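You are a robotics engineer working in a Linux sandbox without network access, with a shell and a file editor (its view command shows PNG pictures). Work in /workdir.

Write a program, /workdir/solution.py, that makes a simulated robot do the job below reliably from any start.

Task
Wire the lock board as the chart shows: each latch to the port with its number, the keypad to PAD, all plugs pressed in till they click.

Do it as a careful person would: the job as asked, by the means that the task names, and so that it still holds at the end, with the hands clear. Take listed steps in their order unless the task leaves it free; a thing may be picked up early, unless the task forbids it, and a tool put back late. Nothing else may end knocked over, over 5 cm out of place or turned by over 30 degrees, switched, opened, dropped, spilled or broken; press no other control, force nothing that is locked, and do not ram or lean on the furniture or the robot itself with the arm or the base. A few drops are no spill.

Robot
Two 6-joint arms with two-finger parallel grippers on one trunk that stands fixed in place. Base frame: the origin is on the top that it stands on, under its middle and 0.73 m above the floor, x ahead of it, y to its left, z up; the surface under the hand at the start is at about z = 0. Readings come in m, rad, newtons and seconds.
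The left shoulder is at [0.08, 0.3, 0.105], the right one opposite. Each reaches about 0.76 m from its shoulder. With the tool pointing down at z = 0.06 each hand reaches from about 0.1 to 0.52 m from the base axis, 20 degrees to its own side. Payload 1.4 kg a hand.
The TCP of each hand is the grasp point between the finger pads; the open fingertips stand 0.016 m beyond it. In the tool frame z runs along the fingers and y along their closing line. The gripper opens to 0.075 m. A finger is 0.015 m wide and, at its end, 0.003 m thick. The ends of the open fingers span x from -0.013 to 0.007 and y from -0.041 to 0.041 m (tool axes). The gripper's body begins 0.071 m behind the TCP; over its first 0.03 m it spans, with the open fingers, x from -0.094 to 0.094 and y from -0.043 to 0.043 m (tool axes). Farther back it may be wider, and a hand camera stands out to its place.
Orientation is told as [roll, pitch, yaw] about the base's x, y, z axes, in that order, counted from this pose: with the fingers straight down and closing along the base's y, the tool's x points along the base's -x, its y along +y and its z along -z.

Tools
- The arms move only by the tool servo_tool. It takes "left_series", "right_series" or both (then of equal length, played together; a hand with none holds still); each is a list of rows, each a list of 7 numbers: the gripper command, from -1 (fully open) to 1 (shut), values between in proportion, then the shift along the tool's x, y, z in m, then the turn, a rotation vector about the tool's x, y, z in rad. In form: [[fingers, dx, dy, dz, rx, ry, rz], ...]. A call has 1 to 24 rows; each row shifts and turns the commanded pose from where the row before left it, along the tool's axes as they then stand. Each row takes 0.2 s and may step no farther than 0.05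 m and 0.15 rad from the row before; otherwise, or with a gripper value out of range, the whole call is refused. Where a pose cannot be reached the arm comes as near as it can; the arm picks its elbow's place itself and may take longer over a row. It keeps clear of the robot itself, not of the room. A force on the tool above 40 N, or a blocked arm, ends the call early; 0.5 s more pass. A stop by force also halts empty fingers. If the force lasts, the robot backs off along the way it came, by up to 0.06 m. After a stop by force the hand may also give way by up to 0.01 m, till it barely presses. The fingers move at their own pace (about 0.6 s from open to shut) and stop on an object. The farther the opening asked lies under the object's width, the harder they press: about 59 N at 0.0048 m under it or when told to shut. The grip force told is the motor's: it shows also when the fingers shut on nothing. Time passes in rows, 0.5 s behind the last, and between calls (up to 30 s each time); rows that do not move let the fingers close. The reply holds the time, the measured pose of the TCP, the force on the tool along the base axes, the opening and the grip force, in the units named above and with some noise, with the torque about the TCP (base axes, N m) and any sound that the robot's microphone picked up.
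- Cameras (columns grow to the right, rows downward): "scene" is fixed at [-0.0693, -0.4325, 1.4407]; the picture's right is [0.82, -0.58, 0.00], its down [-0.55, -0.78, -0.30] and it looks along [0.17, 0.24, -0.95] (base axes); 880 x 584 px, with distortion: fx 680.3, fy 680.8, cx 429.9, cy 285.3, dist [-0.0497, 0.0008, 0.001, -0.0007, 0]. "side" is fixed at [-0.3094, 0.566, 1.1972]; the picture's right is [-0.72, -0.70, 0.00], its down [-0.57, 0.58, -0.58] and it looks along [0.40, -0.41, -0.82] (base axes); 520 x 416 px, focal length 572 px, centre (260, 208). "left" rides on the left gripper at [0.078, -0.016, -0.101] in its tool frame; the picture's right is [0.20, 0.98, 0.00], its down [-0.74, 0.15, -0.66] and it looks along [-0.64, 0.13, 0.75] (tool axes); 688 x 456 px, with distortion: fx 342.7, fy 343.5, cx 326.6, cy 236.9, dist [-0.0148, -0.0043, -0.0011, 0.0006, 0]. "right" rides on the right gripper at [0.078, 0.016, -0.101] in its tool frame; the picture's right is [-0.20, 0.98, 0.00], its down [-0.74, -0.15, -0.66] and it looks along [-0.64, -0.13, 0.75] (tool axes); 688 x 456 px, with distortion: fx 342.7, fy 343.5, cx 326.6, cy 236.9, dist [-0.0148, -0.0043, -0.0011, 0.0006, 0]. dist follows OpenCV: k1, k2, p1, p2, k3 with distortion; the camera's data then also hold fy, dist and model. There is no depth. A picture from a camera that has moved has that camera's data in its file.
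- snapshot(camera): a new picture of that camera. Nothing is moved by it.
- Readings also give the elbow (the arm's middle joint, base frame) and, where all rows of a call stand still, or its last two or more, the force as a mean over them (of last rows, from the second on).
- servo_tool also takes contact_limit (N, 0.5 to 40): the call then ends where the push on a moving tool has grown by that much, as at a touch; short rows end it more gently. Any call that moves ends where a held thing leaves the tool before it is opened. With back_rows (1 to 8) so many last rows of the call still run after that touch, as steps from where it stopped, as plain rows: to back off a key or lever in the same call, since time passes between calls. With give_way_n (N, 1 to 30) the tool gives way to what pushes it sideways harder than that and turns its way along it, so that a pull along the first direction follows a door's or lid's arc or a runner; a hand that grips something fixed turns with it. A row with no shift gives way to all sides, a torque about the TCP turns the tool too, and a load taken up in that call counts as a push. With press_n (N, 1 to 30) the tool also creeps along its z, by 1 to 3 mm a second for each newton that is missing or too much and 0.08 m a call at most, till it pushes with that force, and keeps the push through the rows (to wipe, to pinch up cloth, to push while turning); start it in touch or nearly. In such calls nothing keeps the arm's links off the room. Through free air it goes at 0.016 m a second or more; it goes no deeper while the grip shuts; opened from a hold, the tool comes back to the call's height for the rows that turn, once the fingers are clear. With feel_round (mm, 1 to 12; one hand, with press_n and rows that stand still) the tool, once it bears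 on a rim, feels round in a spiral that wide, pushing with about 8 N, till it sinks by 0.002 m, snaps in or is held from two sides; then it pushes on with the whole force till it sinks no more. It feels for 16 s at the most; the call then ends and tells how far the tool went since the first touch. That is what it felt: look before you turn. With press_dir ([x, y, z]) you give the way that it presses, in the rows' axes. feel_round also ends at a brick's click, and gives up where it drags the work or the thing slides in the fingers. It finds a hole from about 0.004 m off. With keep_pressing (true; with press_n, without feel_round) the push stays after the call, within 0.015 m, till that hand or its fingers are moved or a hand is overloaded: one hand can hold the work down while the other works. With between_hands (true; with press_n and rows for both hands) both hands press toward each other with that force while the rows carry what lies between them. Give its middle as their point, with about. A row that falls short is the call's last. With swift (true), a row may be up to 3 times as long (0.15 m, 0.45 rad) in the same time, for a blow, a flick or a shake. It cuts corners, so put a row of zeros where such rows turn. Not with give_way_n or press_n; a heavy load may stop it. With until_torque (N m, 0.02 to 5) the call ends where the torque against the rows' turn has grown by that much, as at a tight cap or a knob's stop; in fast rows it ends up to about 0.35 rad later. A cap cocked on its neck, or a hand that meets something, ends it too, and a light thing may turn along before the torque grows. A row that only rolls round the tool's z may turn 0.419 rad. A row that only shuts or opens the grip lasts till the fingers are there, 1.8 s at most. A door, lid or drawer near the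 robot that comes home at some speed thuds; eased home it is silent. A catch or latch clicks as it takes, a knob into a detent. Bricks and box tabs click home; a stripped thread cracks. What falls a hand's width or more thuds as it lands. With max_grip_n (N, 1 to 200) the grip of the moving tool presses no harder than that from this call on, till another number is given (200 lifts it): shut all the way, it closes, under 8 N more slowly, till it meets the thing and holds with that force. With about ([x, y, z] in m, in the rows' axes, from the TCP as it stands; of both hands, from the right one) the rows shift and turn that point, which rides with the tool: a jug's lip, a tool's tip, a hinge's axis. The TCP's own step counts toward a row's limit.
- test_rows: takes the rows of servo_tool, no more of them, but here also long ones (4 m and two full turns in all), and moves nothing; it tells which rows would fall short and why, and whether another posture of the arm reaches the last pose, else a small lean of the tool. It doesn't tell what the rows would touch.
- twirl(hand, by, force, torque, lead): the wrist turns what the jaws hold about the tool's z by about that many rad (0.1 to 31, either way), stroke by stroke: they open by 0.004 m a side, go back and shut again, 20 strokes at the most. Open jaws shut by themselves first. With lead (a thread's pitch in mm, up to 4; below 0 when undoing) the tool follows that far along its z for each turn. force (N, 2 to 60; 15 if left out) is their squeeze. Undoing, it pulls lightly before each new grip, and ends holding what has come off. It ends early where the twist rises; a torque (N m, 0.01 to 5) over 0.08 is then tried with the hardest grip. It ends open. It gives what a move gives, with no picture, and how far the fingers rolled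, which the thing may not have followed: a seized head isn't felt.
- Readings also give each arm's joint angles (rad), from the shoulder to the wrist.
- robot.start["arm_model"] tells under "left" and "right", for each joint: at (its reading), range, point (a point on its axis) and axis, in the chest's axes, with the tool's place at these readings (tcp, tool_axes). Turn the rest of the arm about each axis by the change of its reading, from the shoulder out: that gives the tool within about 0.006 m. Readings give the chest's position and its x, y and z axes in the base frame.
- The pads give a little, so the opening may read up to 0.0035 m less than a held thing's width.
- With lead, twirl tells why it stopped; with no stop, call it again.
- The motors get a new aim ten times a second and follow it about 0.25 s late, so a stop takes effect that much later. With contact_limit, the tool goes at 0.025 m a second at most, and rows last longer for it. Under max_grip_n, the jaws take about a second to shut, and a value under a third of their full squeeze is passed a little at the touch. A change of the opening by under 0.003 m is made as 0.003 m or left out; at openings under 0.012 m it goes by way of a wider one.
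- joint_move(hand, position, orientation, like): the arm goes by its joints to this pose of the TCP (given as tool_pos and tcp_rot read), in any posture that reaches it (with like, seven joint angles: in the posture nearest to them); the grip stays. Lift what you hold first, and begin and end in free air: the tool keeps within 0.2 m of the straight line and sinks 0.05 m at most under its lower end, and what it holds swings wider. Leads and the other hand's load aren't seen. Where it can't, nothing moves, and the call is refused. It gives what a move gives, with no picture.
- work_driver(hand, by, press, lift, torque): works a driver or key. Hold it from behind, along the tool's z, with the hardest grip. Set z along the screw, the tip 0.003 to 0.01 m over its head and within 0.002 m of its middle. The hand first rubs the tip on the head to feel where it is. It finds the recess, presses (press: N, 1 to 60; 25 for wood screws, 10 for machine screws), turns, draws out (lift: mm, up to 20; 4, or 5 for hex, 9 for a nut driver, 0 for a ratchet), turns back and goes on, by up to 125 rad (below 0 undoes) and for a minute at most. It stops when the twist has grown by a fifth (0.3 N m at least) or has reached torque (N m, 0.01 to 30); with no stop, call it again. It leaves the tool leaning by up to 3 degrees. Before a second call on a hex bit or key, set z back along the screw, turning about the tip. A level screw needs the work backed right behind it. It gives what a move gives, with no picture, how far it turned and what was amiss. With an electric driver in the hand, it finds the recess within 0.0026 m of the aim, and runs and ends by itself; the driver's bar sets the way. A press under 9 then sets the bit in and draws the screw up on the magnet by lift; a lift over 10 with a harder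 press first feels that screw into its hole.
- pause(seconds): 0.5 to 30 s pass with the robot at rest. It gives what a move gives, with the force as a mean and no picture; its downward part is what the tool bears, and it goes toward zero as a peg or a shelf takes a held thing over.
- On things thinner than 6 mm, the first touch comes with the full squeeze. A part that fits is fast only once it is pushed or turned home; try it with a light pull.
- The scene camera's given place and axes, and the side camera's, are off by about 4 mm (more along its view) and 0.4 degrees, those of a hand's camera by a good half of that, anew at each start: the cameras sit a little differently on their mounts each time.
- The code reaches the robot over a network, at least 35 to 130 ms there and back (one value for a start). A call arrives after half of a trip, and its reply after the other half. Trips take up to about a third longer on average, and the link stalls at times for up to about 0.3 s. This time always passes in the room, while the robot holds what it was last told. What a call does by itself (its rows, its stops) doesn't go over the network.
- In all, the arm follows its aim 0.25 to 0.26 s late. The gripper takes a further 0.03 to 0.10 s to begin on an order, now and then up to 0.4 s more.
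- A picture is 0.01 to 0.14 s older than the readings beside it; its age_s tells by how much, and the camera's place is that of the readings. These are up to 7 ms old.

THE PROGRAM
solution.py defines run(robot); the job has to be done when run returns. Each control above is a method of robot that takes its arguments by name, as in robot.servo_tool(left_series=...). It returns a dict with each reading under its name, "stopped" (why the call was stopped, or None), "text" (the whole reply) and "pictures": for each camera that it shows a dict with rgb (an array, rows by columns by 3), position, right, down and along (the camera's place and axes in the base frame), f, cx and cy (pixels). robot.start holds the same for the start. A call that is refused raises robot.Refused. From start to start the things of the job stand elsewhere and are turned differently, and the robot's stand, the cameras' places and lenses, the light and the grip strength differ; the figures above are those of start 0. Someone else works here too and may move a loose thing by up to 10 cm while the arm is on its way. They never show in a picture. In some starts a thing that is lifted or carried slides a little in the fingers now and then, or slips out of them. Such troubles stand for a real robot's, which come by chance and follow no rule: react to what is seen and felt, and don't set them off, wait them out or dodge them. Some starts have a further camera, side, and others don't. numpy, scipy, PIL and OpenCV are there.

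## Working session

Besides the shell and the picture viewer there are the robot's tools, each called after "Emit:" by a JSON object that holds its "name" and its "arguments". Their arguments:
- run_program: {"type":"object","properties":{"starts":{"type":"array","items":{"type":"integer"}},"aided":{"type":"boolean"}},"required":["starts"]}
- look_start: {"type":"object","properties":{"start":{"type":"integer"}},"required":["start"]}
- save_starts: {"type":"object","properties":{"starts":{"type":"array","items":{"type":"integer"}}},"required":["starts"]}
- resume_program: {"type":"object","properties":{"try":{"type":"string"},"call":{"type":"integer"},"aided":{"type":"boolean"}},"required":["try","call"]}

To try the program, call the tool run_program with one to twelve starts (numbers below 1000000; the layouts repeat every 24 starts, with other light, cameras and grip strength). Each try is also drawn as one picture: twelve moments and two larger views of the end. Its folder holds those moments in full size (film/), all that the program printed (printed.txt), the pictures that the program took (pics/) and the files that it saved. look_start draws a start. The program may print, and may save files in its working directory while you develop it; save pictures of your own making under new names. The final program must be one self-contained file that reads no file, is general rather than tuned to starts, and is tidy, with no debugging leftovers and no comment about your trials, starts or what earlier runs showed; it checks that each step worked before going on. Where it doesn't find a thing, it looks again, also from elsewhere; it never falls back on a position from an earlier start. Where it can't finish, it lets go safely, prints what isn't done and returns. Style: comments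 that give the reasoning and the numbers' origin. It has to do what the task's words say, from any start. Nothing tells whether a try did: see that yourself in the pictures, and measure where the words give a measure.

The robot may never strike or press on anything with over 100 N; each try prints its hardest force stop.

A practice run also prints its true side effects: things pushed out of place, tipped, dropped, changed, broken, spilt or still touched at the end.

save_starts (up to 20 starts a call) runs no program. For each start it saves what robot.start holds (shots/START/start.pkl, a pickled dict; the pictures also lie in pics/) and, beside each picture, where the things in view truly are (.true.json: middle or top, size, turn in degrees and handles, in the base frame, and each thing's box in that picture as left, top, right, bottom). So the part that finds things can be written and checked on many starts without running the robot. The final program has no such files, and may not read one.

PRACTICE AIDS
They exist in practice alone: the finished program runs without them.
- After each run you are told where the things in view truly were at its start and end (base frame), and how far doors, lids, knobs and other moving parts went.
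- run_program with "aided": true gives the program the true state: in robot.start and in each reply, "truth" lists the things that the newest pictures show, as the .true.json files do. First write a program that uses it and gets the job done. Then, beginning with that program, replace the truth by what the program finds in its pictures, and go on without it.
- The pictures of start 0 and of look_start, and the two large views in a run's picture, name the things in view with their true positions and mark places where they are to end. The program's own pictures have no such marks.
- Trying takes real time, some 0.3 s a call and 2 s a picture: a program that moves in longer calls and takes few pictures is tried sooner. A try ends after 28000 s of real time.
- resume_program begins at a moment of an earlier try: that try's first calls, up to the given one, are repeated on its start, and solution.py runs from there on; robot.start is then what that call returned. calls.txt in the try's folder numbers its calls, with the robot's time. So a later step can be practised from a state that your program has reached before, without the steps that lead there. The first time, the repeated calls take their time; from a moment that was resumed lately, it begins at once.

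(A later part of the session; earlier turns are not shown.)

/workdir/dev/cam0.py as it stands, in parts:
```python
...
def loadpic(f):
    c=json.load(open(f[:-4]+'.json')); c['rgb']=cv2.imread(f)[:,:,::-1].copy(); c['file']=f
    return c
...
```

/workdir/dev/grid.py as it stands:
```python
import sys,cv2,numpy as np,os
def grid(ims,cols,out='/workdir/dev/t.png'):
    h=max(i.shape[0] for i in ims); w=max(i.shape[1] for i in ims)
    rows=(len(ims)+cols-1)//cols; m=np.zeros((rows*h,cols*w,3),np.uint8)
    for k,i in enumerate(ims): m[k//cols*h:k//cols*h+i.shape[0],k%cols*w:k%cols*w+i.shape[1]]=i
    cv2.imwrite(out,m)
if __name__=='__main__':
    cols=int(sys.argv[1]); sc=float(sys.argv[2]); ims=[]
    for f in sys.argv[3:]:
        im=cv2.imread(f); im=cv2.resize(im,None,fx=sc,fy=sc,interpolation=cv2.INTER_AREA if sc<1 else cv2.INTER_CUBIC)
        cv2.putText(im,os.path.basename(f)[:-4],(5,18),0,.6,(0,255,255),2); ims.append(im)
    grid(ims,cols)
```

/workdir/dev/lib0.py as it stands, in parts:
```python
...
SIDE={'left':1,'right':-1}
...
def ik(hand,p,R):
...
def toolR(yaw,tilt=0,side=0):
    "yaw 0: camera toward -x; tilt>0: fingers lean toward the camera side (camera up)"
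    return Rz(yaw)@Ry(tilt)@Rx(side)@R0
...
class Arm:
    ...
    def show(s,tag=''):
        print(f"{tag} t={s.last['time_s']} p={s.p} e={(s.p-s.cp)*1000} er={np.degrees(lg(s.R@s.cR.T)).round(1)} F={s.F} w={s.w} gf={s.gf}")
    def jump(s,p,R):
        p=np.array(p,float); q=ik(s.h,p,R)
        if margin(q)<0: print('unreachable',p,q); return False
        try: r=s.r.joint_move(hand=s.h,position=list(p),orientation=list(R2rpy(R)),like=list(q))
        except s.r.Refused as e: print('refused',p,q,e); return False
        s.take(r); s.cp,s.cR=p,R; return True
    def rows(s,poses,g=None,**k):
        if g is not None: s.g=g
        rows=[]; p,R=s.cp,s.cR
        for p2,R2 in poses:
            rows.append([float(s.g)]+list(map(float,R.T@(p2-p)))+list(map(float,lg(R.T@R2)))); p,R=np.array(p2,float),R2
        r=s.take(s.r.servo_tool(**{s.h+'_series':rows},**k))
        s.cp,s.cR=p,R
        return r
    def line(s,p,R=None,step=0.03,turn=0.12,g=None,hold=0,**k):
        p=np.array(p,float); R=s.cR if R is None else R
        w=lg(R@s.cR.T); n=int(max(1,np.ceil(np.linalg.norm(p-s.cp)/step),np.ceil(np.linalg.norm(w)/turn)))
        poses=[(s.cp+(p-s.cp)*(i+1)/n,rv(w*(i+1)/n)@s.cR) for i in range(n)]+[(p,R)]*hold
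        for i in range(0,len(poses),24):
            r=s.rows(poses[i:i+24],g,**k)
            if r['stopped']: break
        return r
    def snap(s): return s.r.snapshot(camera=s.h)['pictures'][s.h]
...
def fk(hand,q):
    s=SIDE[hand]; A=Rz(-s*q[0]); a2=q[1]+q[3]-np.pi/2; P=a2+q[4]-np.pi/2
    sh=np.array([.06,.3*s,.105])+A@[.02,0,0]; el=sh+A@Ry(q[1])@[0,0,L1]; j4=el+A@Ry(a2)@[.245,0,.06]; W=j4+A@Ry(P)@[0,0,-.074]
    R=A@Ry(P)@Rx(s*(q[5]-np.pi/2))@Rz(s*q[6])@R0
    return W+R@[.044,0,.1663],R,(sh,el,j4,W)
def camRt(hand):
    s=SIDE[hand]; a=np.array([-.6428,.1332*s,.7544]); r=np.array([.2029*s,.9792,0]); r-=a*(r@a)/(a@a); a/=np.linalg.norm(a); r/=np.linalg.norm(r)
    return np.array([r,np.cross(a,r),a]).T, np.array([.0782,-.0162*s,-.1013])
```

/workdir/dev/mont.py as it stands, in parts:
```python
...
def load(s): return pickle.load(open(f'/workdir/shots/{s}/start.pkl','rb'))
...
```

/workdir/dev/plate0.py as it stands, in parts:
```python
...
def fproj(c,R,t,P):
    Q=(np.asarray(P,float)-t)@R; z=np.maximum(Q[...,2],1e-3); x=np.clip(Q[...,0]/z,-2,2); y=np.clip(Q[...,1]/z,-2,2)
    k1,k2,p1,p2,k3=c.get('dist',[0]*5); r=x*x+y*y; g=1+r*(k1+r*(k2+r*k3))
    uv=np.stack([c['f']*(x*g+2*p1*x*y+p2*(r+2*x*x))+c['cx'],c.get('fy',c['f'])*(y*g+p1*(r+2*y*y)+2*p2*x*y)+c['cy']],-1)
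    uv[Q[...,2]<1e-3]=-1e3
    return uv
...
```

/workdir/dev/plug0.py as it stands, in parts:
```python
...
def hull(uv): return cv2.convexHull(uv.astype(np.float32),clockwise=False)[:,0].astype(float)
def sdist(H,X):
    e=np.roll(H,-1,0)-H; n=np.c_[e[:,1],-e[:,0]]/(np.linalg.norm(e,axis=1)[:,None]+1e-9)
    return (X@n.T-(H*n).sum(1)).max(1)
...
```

View /workdir/dev/t.png

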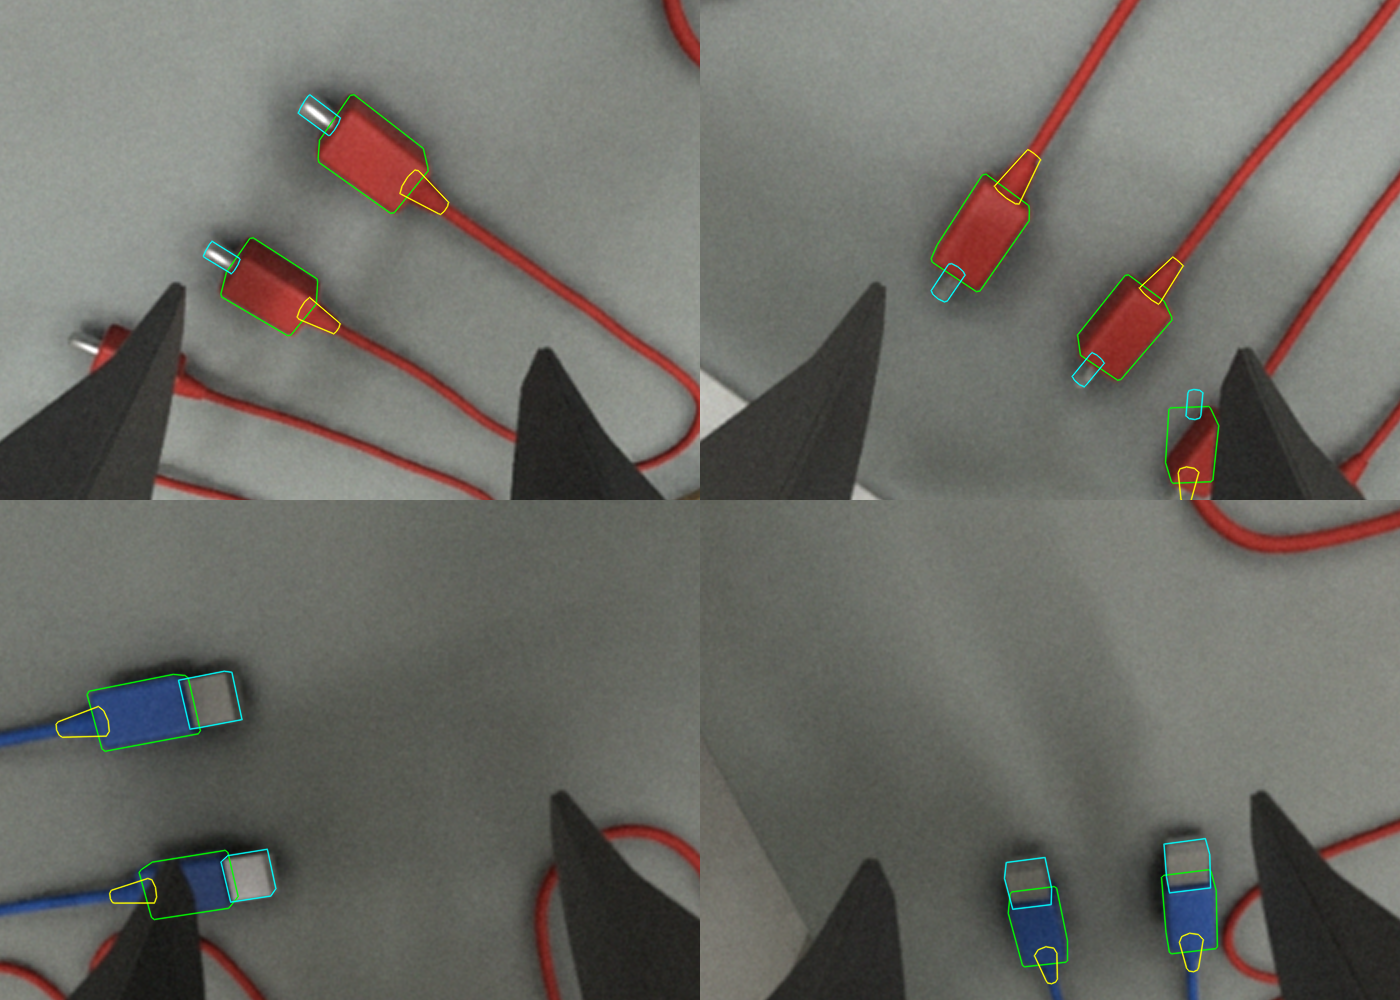

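```bash
cd /workdir/dev; cat > e2.py <<'E'
import pickle
def run(robot):
    L=Arm(robot,'left'); Rr=Arm(robot,'right'); rng=np.random.default_rng(0); log=[]
    for A,y in ((L,1),(Rr,-1)):
        A.jump([0.3,0.2*y,0.12],toolR(1.2*y,0.2))
        for g in (-1,0.,0.55,1):
            A.line(A.cp,g=g,hold=3); A.snap(); A.show('g')
    for base in ([0.33,0.27,0.1],[0.45,0.45,0.1]):
        L.jump(base,toolR(1.57,-0.2)); q0=ik('left',L.cp,L.cR); qc=q0
        for i in range(24):
            qb=L.q.copy(); qc=q0+rng.normal(0,0.03,7); p,R,_=fk('left',qc); L.line(p,R,step=0.02,turn=0.06,g=0.5)
            log.append((qb,qc,L.q.copy(),L.F))
        for i in range(4):
            qc=q0+rng.normal(0,0.03,7); seq=[1.6,-1.2,1,-.85,.7,-.55,.4,-.25,.1,0] if i%2 else [1.5,1.5,-1,-1,.7,.7,-.4,-.4,0]
            p,R,_=fk('left',qc); L.line(p,R)
            L.rows([fk('left',qc+a*np.array([.014,.01,0,.01,.014,.014,.014]))[:2] for a in seq]); print('dither',qc-L.q); L.show()
    pickle.dump(log,open('log.pkl','wb'))
    L.jump([0.25,0.62,0.05],toolR(1.57,0.3)); L.show()
    L.line([0.25,0.62,0.035],g=0.); L.show()
    L.line([0.25,0.62,0.0],step=0.003,contact_limit=5); L.show('touch'); print(L.last['text'])
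    for i in range(2):
        L.cp,L.cR=L.p.copy(),L.R.copy(); L.line(L.cp); L.show('zero')
    L.line(L.cp+[0,0,0.02]); L.show('up')
E
cat lib0.py e2.py > ../solution.py
```

```text
(no output)
```

Emit:
{"name": "run_program", "arguments": {"starts": [20]}}

```text
start 20: the program ran to its end; ended at 103 s after 89 calls; force stops 0; side effects: none; picture: runs/006_start20/film.png
truly, at the start (base frame, m): red lead middle [0.153, 0.327, 0.003]; red plug middle [0.149, 0.23, 0.007], turned 12.0 degrees; red plug middle [0.196, 0.24, 0.007], turned 12.0 degrees; red lead middle [0.23, -0.425, 0.003]; red plug middle [0.253, -0.331, 0.007], turned -180.0 degrees; red plug middle [0.206, -0.331, 0.007], turned 180.0 degrees; red lead middle [0.275, 0.352, 0.003]; red plug middle [0.289, 0.256, 0.007], turned 22.0 degrees; red plug middle [0.333, 0.275, 0.007], turned 22.0 degrees; red lead middle [0.296, -0.415, 0.003]; red plug middle [0.336, -0.327, 0.007], turned 170.0 degrees; red plug middle [0.288, -0.319, 0.007], turned 170.0 degrees; red lead middle [0.478, 0.37, 0.003]; red plug middle [0.432, 0.284, 0.007], turned -14.0 degrees; red plug middle [0.479, 0.273, 0.007], turned -14.0 degrees; red lead middle [0.505, -0.447, 0.004]
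truly, at the end (base frame, m): red lead middle [0.153, 0.327, 0.003]; red plug middle [0.149, 0.23, 0.007], turned 12.0 degrees; red plug middle [0.196, 0.24, 0.007], turned 12.0 degrees; red lead middle [0.23, -0.425, 0.003]; red plug middle [0.253, -0.331, 0.007], turned -180.0 degrees; red plug middle [0.206, -0.331, 0.007], turned 180.0 degrees; red lead middle [0.275, 0.352, 0.003]; red plug middle [0.289, 0.256, 0.007], turned 22.0 degrees; red plug middle [0.333, 0.275, 0.007], turned 22.0 degrees; red lead middle [0.296, -0.415, 0.003]; red plug middle [0.336, -0.327, 0.007], turned 170.0 degrees; red plug middle [0.288, -0.319, 0.007], turned 170.0 degrees; red lead middle [0.478, 0.37, 0.003]; red plug middle [0.432, 0.284, 0.007], turned -14.0 degrees; red plug middle [0.479, 0.273, 0.007], turned -14.0 degrees; red lead middle [0.505, -0.447, 0.004]
.4633 0.0997] e=[-1.6476 -0.3601  0.2381] er=[ 0.   0.  -0.2] F=[-1.5 -0.9 -0.7] w=0.019 gf=0.1
dither [ 0.0013  0.0027 -0.0326 -0.0046  0.0011  0.0003 -0.0005]
 t=93.6 p=[0.4638 0.4546 0.0978] e=[-0.8953  0.6271  0.4235] er=[0.  0.1 0.1] F=[-1.6 -0.6 -0.9] w=0.019 gf=0.0
dither [ 0.0009 -0.0055 -0.0186 -0.0084  0.0051  0.0024  0.005 ]
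 t=97.1 p=[0.4485 0.4611 0.1148] e=[-0.4891  0.1916 -4.405 ] er=[-0.3  0.5 -0.2] F=[ 1.2  0.4 -0.7] w=0.019 gf=0.1
unreachable [0.25 0.62 0.05] [-1.1378  0.865   0.      0.9822  1.5682  1.4467  0.4151]
 t=97.1 p=[0.4485 0.4611 0.1148] e=[-0.4891  0.1916 -4.405 ] er=[-0.3  0.5 -0.2] F=[ 1.2  0.4 -0.7] w=0.019 gf=0.1
 t=99.5 p=[0.2749 0.5974 0.0501] e=[ 24.9 -22.6  15.1] er=[-4.3 -5.6 -1.1] F=[ 4.6 -5.6  8. ] w=0.0364 gf=0.1
   !! {'stopped': "stopped in row 3 (left hand): the force on the tool changed by as much as was asked; the commanded pose now lies on the row's line, as far along as the tool got", 'stopped in row 3 (left hand)': "the force on the tool changed by as much as was asked; the commanded pose now lies on the row's line, as far along as the tool got"}
touch t=100.7 p=[0.2761 0.5927 0.0514] e=[ 26.1 -27.3  51.4] er=[-5.6 -6.2 -0.8] F=[0.1 0.3 1.5] w=0.0371 gf=0.0
time_s: 100.7
left_tool_pos: [0.2761, 0.5927, 0.0514]
left_tcp_rot: [-0.142, -0.141, 1.587]
left_ft_force: [0.1, 0.3, 1.5]
left_wrist_torque: [-0.09, -0.02, 0.05]
left_grip_width: 0.0371
left_grasp_force: 0.0
left_joint angles: [-1.019, 0.339, 0.0, 1.716, 0.892, 1.527, 0.562]
left_elbow: [0.117, 0.392, 0.3539]
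right_tool_pos: [0.2989, -0.2016, 0.1189]
right_tcp_rot: [-0.011, 0.197, -1.201]
right_ft_force: [0.6, -0.1, -0.8]
right_wrist_torque: [-0.01, -0.02, -0.01]
right_grip_width: 0.0
right_grasp_force: 41.0
right_joint angles: [0.105, 0.01, 0.0, 1.887, 1.306, 1.382, 1.299]
right_elbow: [0.083, -0.2982, 0.3692]
left joints allow a turn about the tool's z of: [2.793, -1.396]
chest position: [0.0002, 0.0001, 0.105]
chest axes: [[1.0, 0.0, 0.0], [0.0, 1.0, 0.0], [0.0, 0.0, 1.0]]
stopped in row 3 (left hand): the force on the tool changed by as much as was asked; the commanded pose now lies on the row's line, as far along as the tool got
zero t=101.5 p=[0.2757 0.593  0.0512] e=[-0.4  0.3 -0.2] er=[0.2 0.2 0. ] F=[ 1.2 -0.5 -0.6] w=0.0371 gf=0.0
zero t=102.3 p=[0.2756 0.593  0.0512] e=[-0.1  0.   0. ] er=[0. 0. 0.] F=[ 0.4  0.3 -0.3] w=0.0371 gf=0.1
up t=103.1 p=[0.2758 0.5939 0.0615] e=[ 0.1  0.9 -9.7] er=[-0.2  0.2  0. ] F=[-1.1 -2.4 -2. ] w=0.0371 gf=0.0
```

```bash
cd /workdir/; grep -A1 dither runs/006_start20/printed.txt | cut -c1-130; python3 - <<'E'
import pickle,numpy as np
np.set_printoptions(precision=1,suppress=True,linewidth=200)
log=pickle.load(open('runs/006_start20/log.pkl','rb'))
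for part in (log[:24],log[24:]):
    qb,qc,q,F=map(np.array,zip(*part))
    for j in (0,1,3,4,5,6):
        mv=q[:,j]-qb[:,j]; e=(qc-q)[:,j]*1e3
        print(j,'up',np.sort(e[mv>.004]),'\n  dn',np.sort(e[mv<-.004]),'\n  st',np.sort(e[abs(mv)<=.004]))
E
P=runs/006_start20; python3 dev/grid.py 2 0.8 $(ls $P/pics/*_left.png | tail -4) $(ls $P/film/* | tail -1)
```

```text
dither [ 0.003  -0.0029  0.032  -0.0037  0.0014 -0.0026  0.0035]
 t=45.6 p=[0.3211 0.2607 0.0914] e=[-0.8012  1.2315 -1.4873] er=[ 0.1  0.4 -0. ] F=[ 1.9 -1.8  0.7] w=0.019 gf=0.0
dither [ 0.0041 -0.0037  0.0309 -0.0042 -0.0023 -0.0009  0.0008]
 t=49.2 p=[0.344  0.2701 0.125 ] e=[-0.888   1.0227 -1.8846] er=[0.1 0.5 0.2] F=[ 1.4 -0.5  0.4] w=0.019 gf=0.1
dither [ 0.003  -0.0015 -0.0131  0.0015 -0.0004 -0.0001  0.0026]
 t=52.6 p=[0.3303 0.2729 0.0973] e=[ 0.4389  0.6757 -0.0282] er=[-0.   0.1 -0.1] F=[ 0.1 -0.2  0. ] w=0.019 gf=0.1
dither [ 0.0054 -0.0048 -0.0392 -0.0025  0.0004  0.0008  0.0084]
 t=56.0 p=[0.3232 0.2743 0.1046] e=[-1.1103  1.3427 -1.6984] er=[-0.1  0.5 -0.2] F=[ 1.8 -0.5  0.7] w=0.019 gf=0.0
dither [ 0.0029 -0.0103  0.0037 -0.0027  0.0011  0.0019  0.0023]
 t=87.0 p=[0.4531 0.4679 0.112 ] e=[-0.8976  0.5907 -4.8886] er=[-0.3  0.7 -0. ] F=[-2.7 -0.7 -1.4] w=0.019 gf=0.1
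dither [-0.0003  0.0078  0.041  -0.0111  0.002  -0.0011  0.0029]
 t=90.4 p=[0.4564 0.4633 0.0997] e=[-1.6476 -0.3601  0.2381] er=[ 0.   0.  -0.2] F=[-1.5 -0.9 -0.7] w=0.019 gf=0.1
dither [ 0.0013  0.0027 -0.0326 -0.0046  0.0011  0.0003 -0.0005]
 t=93.6 p=[0.4638 0.4546 0.0978] e=[-0.8953  0.6271  0.4235] er=[0.  0.1 0.1] F=[-1.6 -0.6 -0.9] w=0.019 gf=0.0
dither [ 0.0009 -0.0055 -0.0186 -0.0084  0.0051  0.0024  0.005 ]
 t=97.1 p=[0.4485 0.4611 0.1148] e=[-0.4891  0.1916 -4.405 ] er=[-0.3  0.5 -0.2] F=[ 1.2  0.4 -0.7] w=0.019 gf=0.1
0 up [3.  3.1 5.2 5.3 5.7 5.9 6.6 7.3 7.6 8.  8.4] 
  dn [-6.6 -4.5 -4.3 -3.8 -3.1 -2.6 -2.1 -1.7 -0.3 -0.2  0.2] 
  st [0.4 3.3]
1 up [ 5.6  6.1  7.   7.1 10.2 10.6] 
  dn [-14.6 -13.6 -12.1 -11.   -9.9  -9.4  -8.5  -8.4] 
  st [-13.4 -13.   -7.4  -6.7  -4.6  -3.7   1.2   4.    4.4   4.4]
3 up [ 3.7  5.   5.4  5.5  6.4  7.   8.1  8.9  9.4 12.1] 
  dn [-12.7 -11.7 -11.6 -10.   -9.8  -9.8  -9.6  -9.4  -6.   -4.6] 
  st [-4.3 -0.6 -0.3  9.5]
4 up [ 2.5  7.5  7.6  9.5 10.3 10.7 12.6 12.9 16.6 16.8] 
  dn [-15.1 -14.6 -14.  -13.1 -10.   -9.9  -9.5  -9.5  -8.7  -8.4] 
  st [-6.8 -1.2 -0.3  4.2]
5 up [ 6.5  6.9  7.5  7.9  8.1  8.5  9.3  9.9 10.  10.1] 
  dn [-13.   -9.7  -9.5  -8.5  -8.4  -8.   -6.7  -6.4  -4.9  -3.8] 
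  st [-2.8 -2.2  1.8  5.3]
6 up [ 6.3  8.2  8.3  9.5  9.5  9.5  9.9 10.  11.2 11.3 11.8 12.4 12.5] 
  dn [-9.5 -8.  -8.  -6.9 -5.5 -5.5 -3.  -2.6] 
  st [-3.6 -2.8  2.5]
0 up [0.4 3.1 3.5 3.5 3.9 4.1 4.6 6.1 6.8] 
  dn [-6.  -5.3 -4.7 -3.6 -3.6 -3.4 -2.6 -2.4 -1.8 -0.8 -0.7] 
  st [-1.5 -1.3 -0.2  2.8]
1 up [ 9.5 10.6 13.  17.7 18.6 21.1] 
  dn [-20.5 -18.2 -17.4 -12.3  -8.9] 
  st [-15.9 -10.5  -4.3  -2.4  -0.8   0.3   3.5   5.1   5.9   7.3  11.2  15.6  18.8]
3 up [-6.6 -4.2 -3.8 -2.6 -1.9  0.   0.8  1.   1.4] 
  dn [-15.9 -13.2 -12.8 -10.3  -9.1  -7.5  -6.1  -4.5  -4.3  -1. ] 
  st [-18.6 -11.3  -4.8  -3.4   8.4]
4 up [ 3.   7.3  7.5  8.7  9.   9.7 10.  10.9 13.7 14.2 19.3] 
  dn [-17.  -15.4 -12.6 -11.7  -9.3  -7.8  -7.1  -4.4  -2.7  -2.4  -0.8] 
  st [5.  5.2]
5 up [ 5.6  7.   7.   7.3  7.5  8.3  8.6  8.8  9.   9.9 11.8] 
  dn [-11.  -10.9 -10.9  -9.8  -6.8  -6.7  -6.5  -5.6  -4.6   1.4] 
  st [-5.6  1.6  2.5]
6 up [ 4.7  4.7  5.   8.2  9.   9.3  9.4 10.3 12.5 13.4] 
  dn [-10.8 -10.7  -9.8  -9.   -8.8  -8.6  -6.7  -6.5  -5.5  -5.3  -5.1  -4.6  -2. ] 
  st [-2.8]
```

View /workdir/dev/t.png

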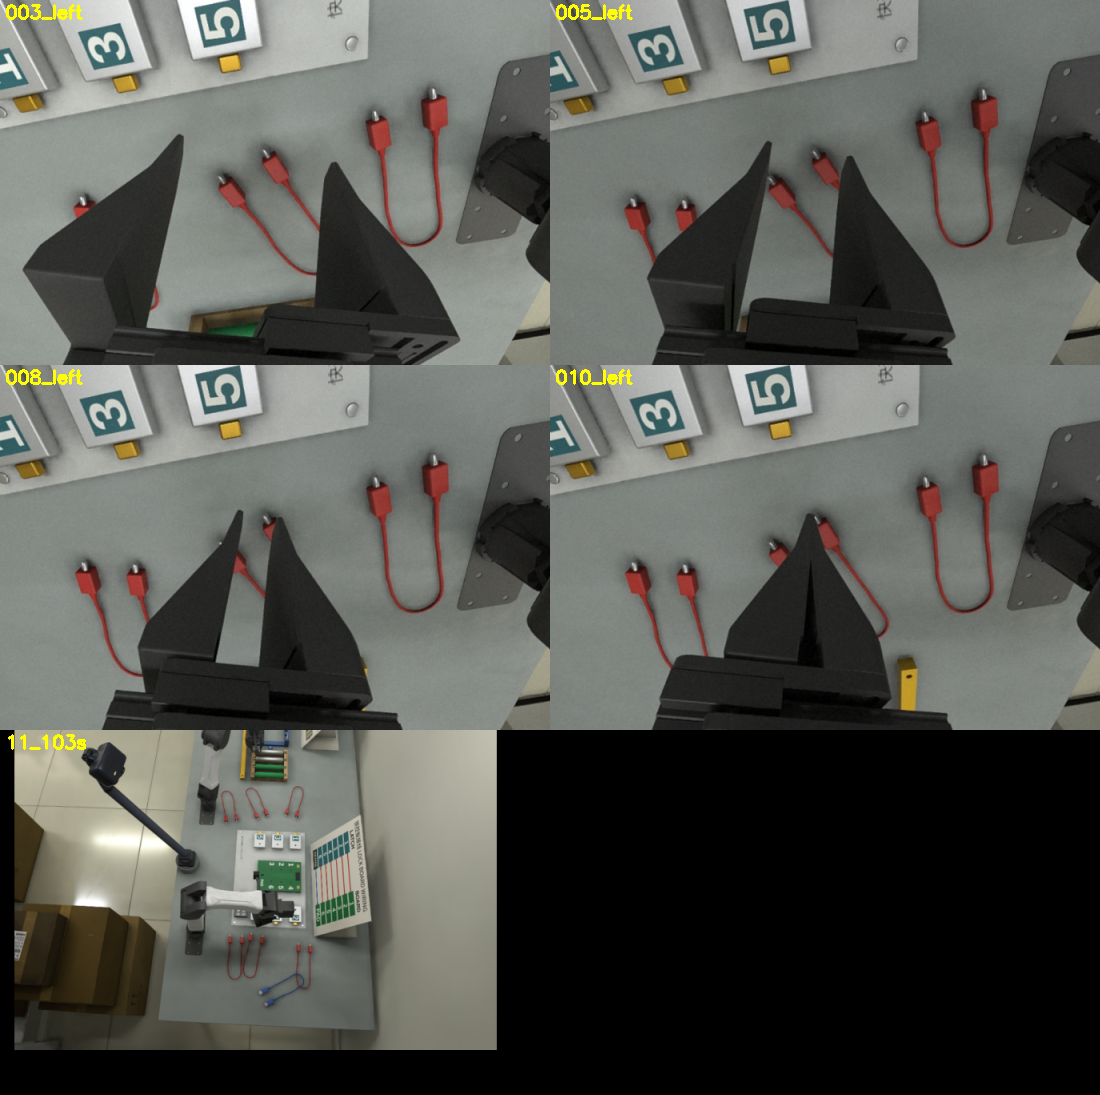

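```bash
cd /workdir/dev; grep '^g' ../runs/006_start20/printed.txt | sed 's/.*w=/w=/'; cat > z.py <<'E'
from plug0 import *; from grid import grid
fs=sorted(glob.glob('/workdir/runs/006_start20/pics/*_left.png'))[1:]
Rc,tc=camRt('left'); ims=[]
for f,w in zip(fs[:3:2],(.075,.017)):
    c=loadpic(f); im=(255*(c['rgb']/255)**.55).astype(np.uint8); k=4; x0,y0=200,150
    im=cv2.resize(im[y0:y0+170,x0:x0+260],None,fx=k,fy=k,interpolation=cv2.INTER_CUBIC)
    for s in(1,-1):
        for z in(.016,0,-.016,-.032):
            u=fproj(c,Rc,tc,np.array([[.007,s*w/2,z],[0,s*w/2,z],[-.013,s*w/2,z]])); u=((u-[x0,y0]+.5)*k).astype(int)
            for a,col in zip(u,((255,0,0),(0,255,0),(0,0,255))): cv2.circle(im,tuple(a),3,col,-1)
    ims.append(im[:,:,::-1])
grid(ims,1)
E
python3 z.py
```

```text
w=0.0751 gf=0.0
w=0.0381 gf=0.1
w=0.017 gf=0.1
w=0.0 gf=41.0
w=0.0751 gf=0.1
w=0.0381 gf=0.1
w=0.017 gf=0.0
w=0.0 gf=40.7
```

View /workdir/dev/t.png

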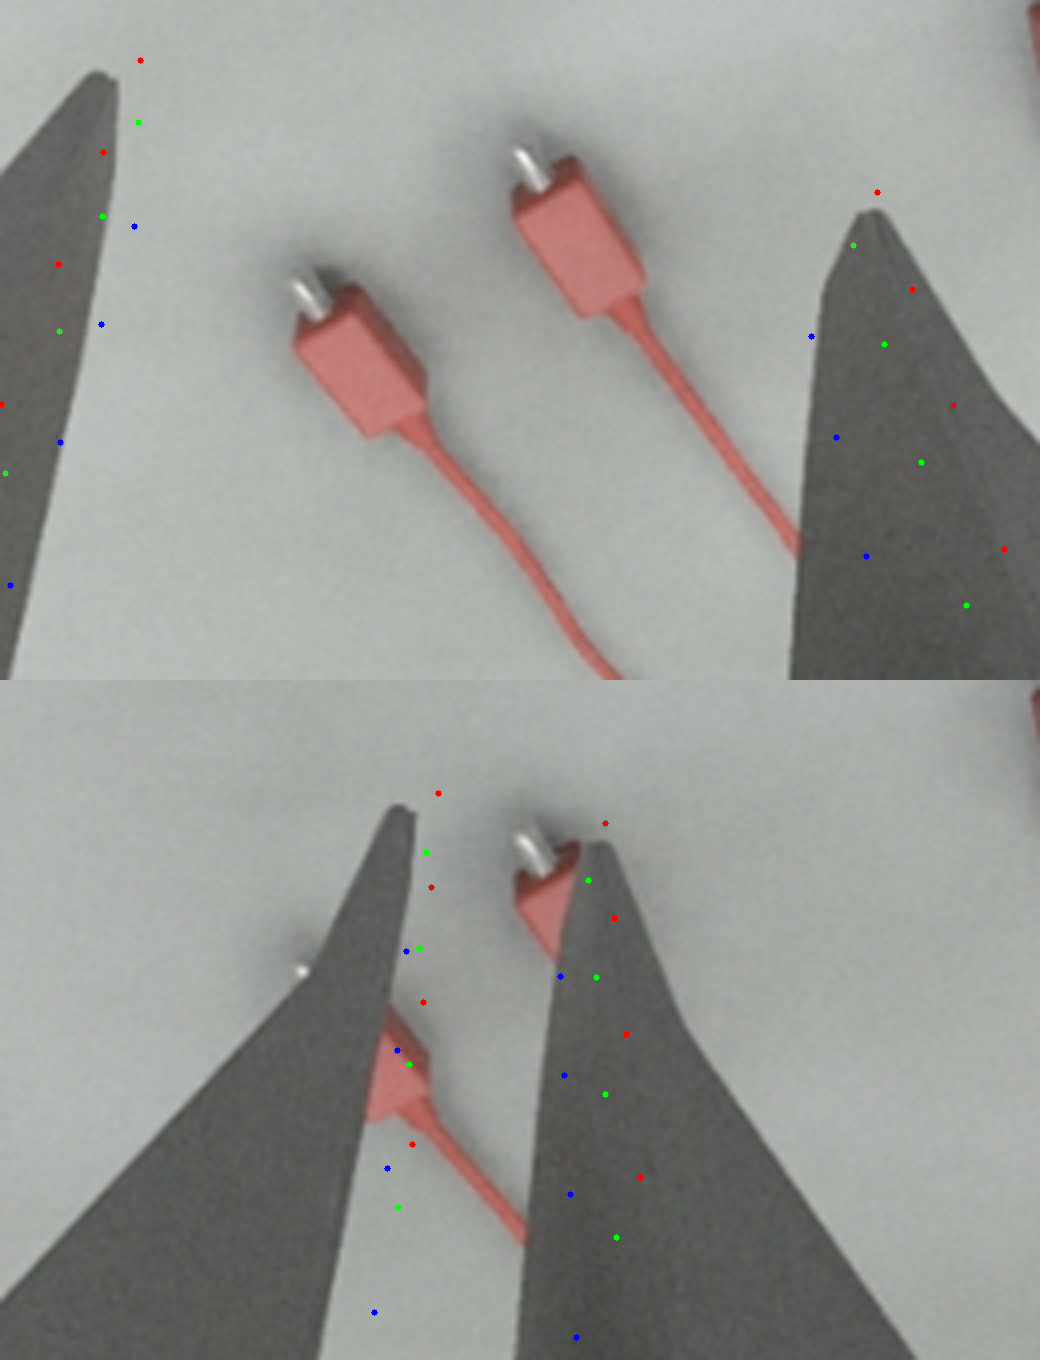

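```bash
cd /workdir/dev; cat > fing0.py <<'E'
from plug0 import *
FING=np.array([[.016,-.006,.005,0,.003],[-.008,-.016,.006,0,.007],[-.06,-.06,.008,0.002,.03]])
def finger_hulls(c,Rc,tc,w,F=None):
    F=FING if F is None else F
    return [hull(fproj(c,Rc,tc,np.array([[x,s*(w/2+y),z] for z,x0,x1,y0,y1 in F[k:k+2] for x in(x0,x1) for y in(y0,y1)]))) for s in(1,-1) for k in(0,1)]
def dark_edges(c,Hs,reach,vmax):
    g=cv2.GaussianBlur(c['rgb'].astype(np.float32).max(2),(0,0),.6); X=[];N=[]
    for H in Hs:
        for a,b in zip(H,np.roll(H,-1,0)):
            L=np.linalg.norm(b-a)
            for s in np.arange(1,L,2.): X.append(a+(b-a)*s/L); N.append(np.array([b[1]-a[1],a[0]-b[0]])/L)
    X,N=np.array(X),np.array(N); ok=(np.min([sdist(H,X+N) for H in Hs],0)>.5)&(X[:,1]<vmax); X,N=X[ok],N[ok]
    s=np.arange(-reach-3,reach+3.1,.5); G=X[:,None]+N[:,None]*s[:,None]; v=map_coordinates(g,[G[...,1],G[...,0]],order=1); out=[]
    for k in range(len(X)):
        d=np.log(v[k,4:]+5)-np.log(v[k,:-4]+5); d[v[k,:-4]>85]=0; i=d[3:-4].argmax()+5; lo,hi=v[k,i-5],v[k,i+5]
        if hi>1.6*lo+10: out.append(X[k]+N[k]*(s[i-4]-.25+.5*(1-np.clip((v[k,i-4:i+5]-lo)/(hi-lo),0,1)).sum()))
    return np.array(out).reshape(-1,2)
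def mount(c,hand,w,vmax=290):
    Rc,tc=camRt(hand); x=np.zeros(3)
    for reach in(14,5,2):
        E=dark_edges(c,finger_hulls(c,Rc,tc+x/1e3,w),reach,vmax)
        err=lambda x:np.min([sdist(H,E) for H in finger_hulls(c,Rc,tc+x/1e3,w)],0)
        x=least_squares(lambda x:np.r_[err(x),x/3],x,loss='soft_l1',f_scale=.5,diff_step=None,jac=lambda x:np.vstack([np.array([(err(x+d)-err(x-d))/.1 for d in np.eye(3)*.05]).T,np.eye(3)/3])).x
    return x/1e3,np.median(abs(err(x))),len(E)
E
cat > t4.py <<'E'
import fing0; from fing0 import *; from mont import load; from grid import grid
P='/workdir/runs/006_start20/pics/'
D=[(loadpic(f),h,w) for h in SIDE for f,w in zip(sorted(glob.glob(P+f'*_{h}.png'))[1:4],(.0751,.0381,.017))]
x=np.r_[FING.ravel()*1e3,np.zeros(6)]; x0=x.copy()
def hs(x,c,h,w): Rc,tc=camRt(h); return finger_hulls(c,Rc,tc+x[15:].reshape(2,3)[int(h=='right')]/1e3,w,x[:15].reshape(3,5)/1e3)
for reach in(20,12,6,3,2):
    E=[dark_edges(c,hs(x,c,h,w),reach,300) for c,h,w in D]
    err=lambda x:np.concatenate([np.min([sdist(H,e) for H in hs(x,*d)],0) for e,d in zip(E,D)])
    sig=np.r_[.01,3,3,.3,3, 8,8,8,3,8, .01,20,8,8,20,[2]*6]
    f=lambda x:np.r_[err(x),(x-x0)/sig]
    x=least_squares(f,x,loss='soft_l1',f_scale=.5,jac=lambda x:np.array([(f(x+d)-f(x-d))/.1 for d in np.eye(21)*.05]).T,max_nfev=30).x; print(np.median(abs(err(x))))
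print(x[:15].reshape(3,5).round(1),x[15:]); fing0.FING=x[:15].reshape(3,5)/1e3
M={'left':[],'right':[]}
for s in range(24):
    d=load(s)
    for h in SIDE: m,e,n=mount(d['pictures'][h],h,d[h+'_grip_width']); M[h].append(np.r_[m*1e3,e,n])
for h in SIDE: print(h,np.mean(M[h],0),np.std(M[h],0),np.max(M[h],0),np.min(M[h],0))
ims=[]
for c,h,w in D[:3:2]:
    im=(255*(c['rgb']/255)**.55).astype(np.uint8); cv2.polylines(im,[(H*8).astype(np.int32) for H in hs(x,c,h,w)],True,(0,255,0),1,cv2.LINE_AA,3); ims.append(im[120:,:,::-1])
grid(ims,2)
E
python3 t4.py
```

```text
0.28444213475737
0.16502484470754553
0.15992827561260015
0.15795381572080203
0.1570213204726798
[[ 16.   -6.4   5.5   0.    2.9]
 [-11.1 -30.3   5.8   0.8   7.5]
 [-60.  -63.3   6.1   4.3  27.8]] [0.0649 1.7178 1.1787 0.294  0.     0.3952]
left [ -0.6942   0.0928   1.7647   0.1799 232.625 ] [ 1.6517  1.4742  2.2829  0.0872 25.4833] [  2.4392   2.7744   6.9615   0.426  276.    ] [ -4.1302  -3.4412  -4.3443   0.0901 186.    ]
right [ -1.0365  -0.0891   1.894    0.2013 248.2083] [ 1.9672  1.7402  1.8214  0.0867 24.2555] [  4.326    4.0777   5.4883   0.3788 285.    ] [ -5.4903  -3.5415  -1.0911   0.1001 184.    ]
```

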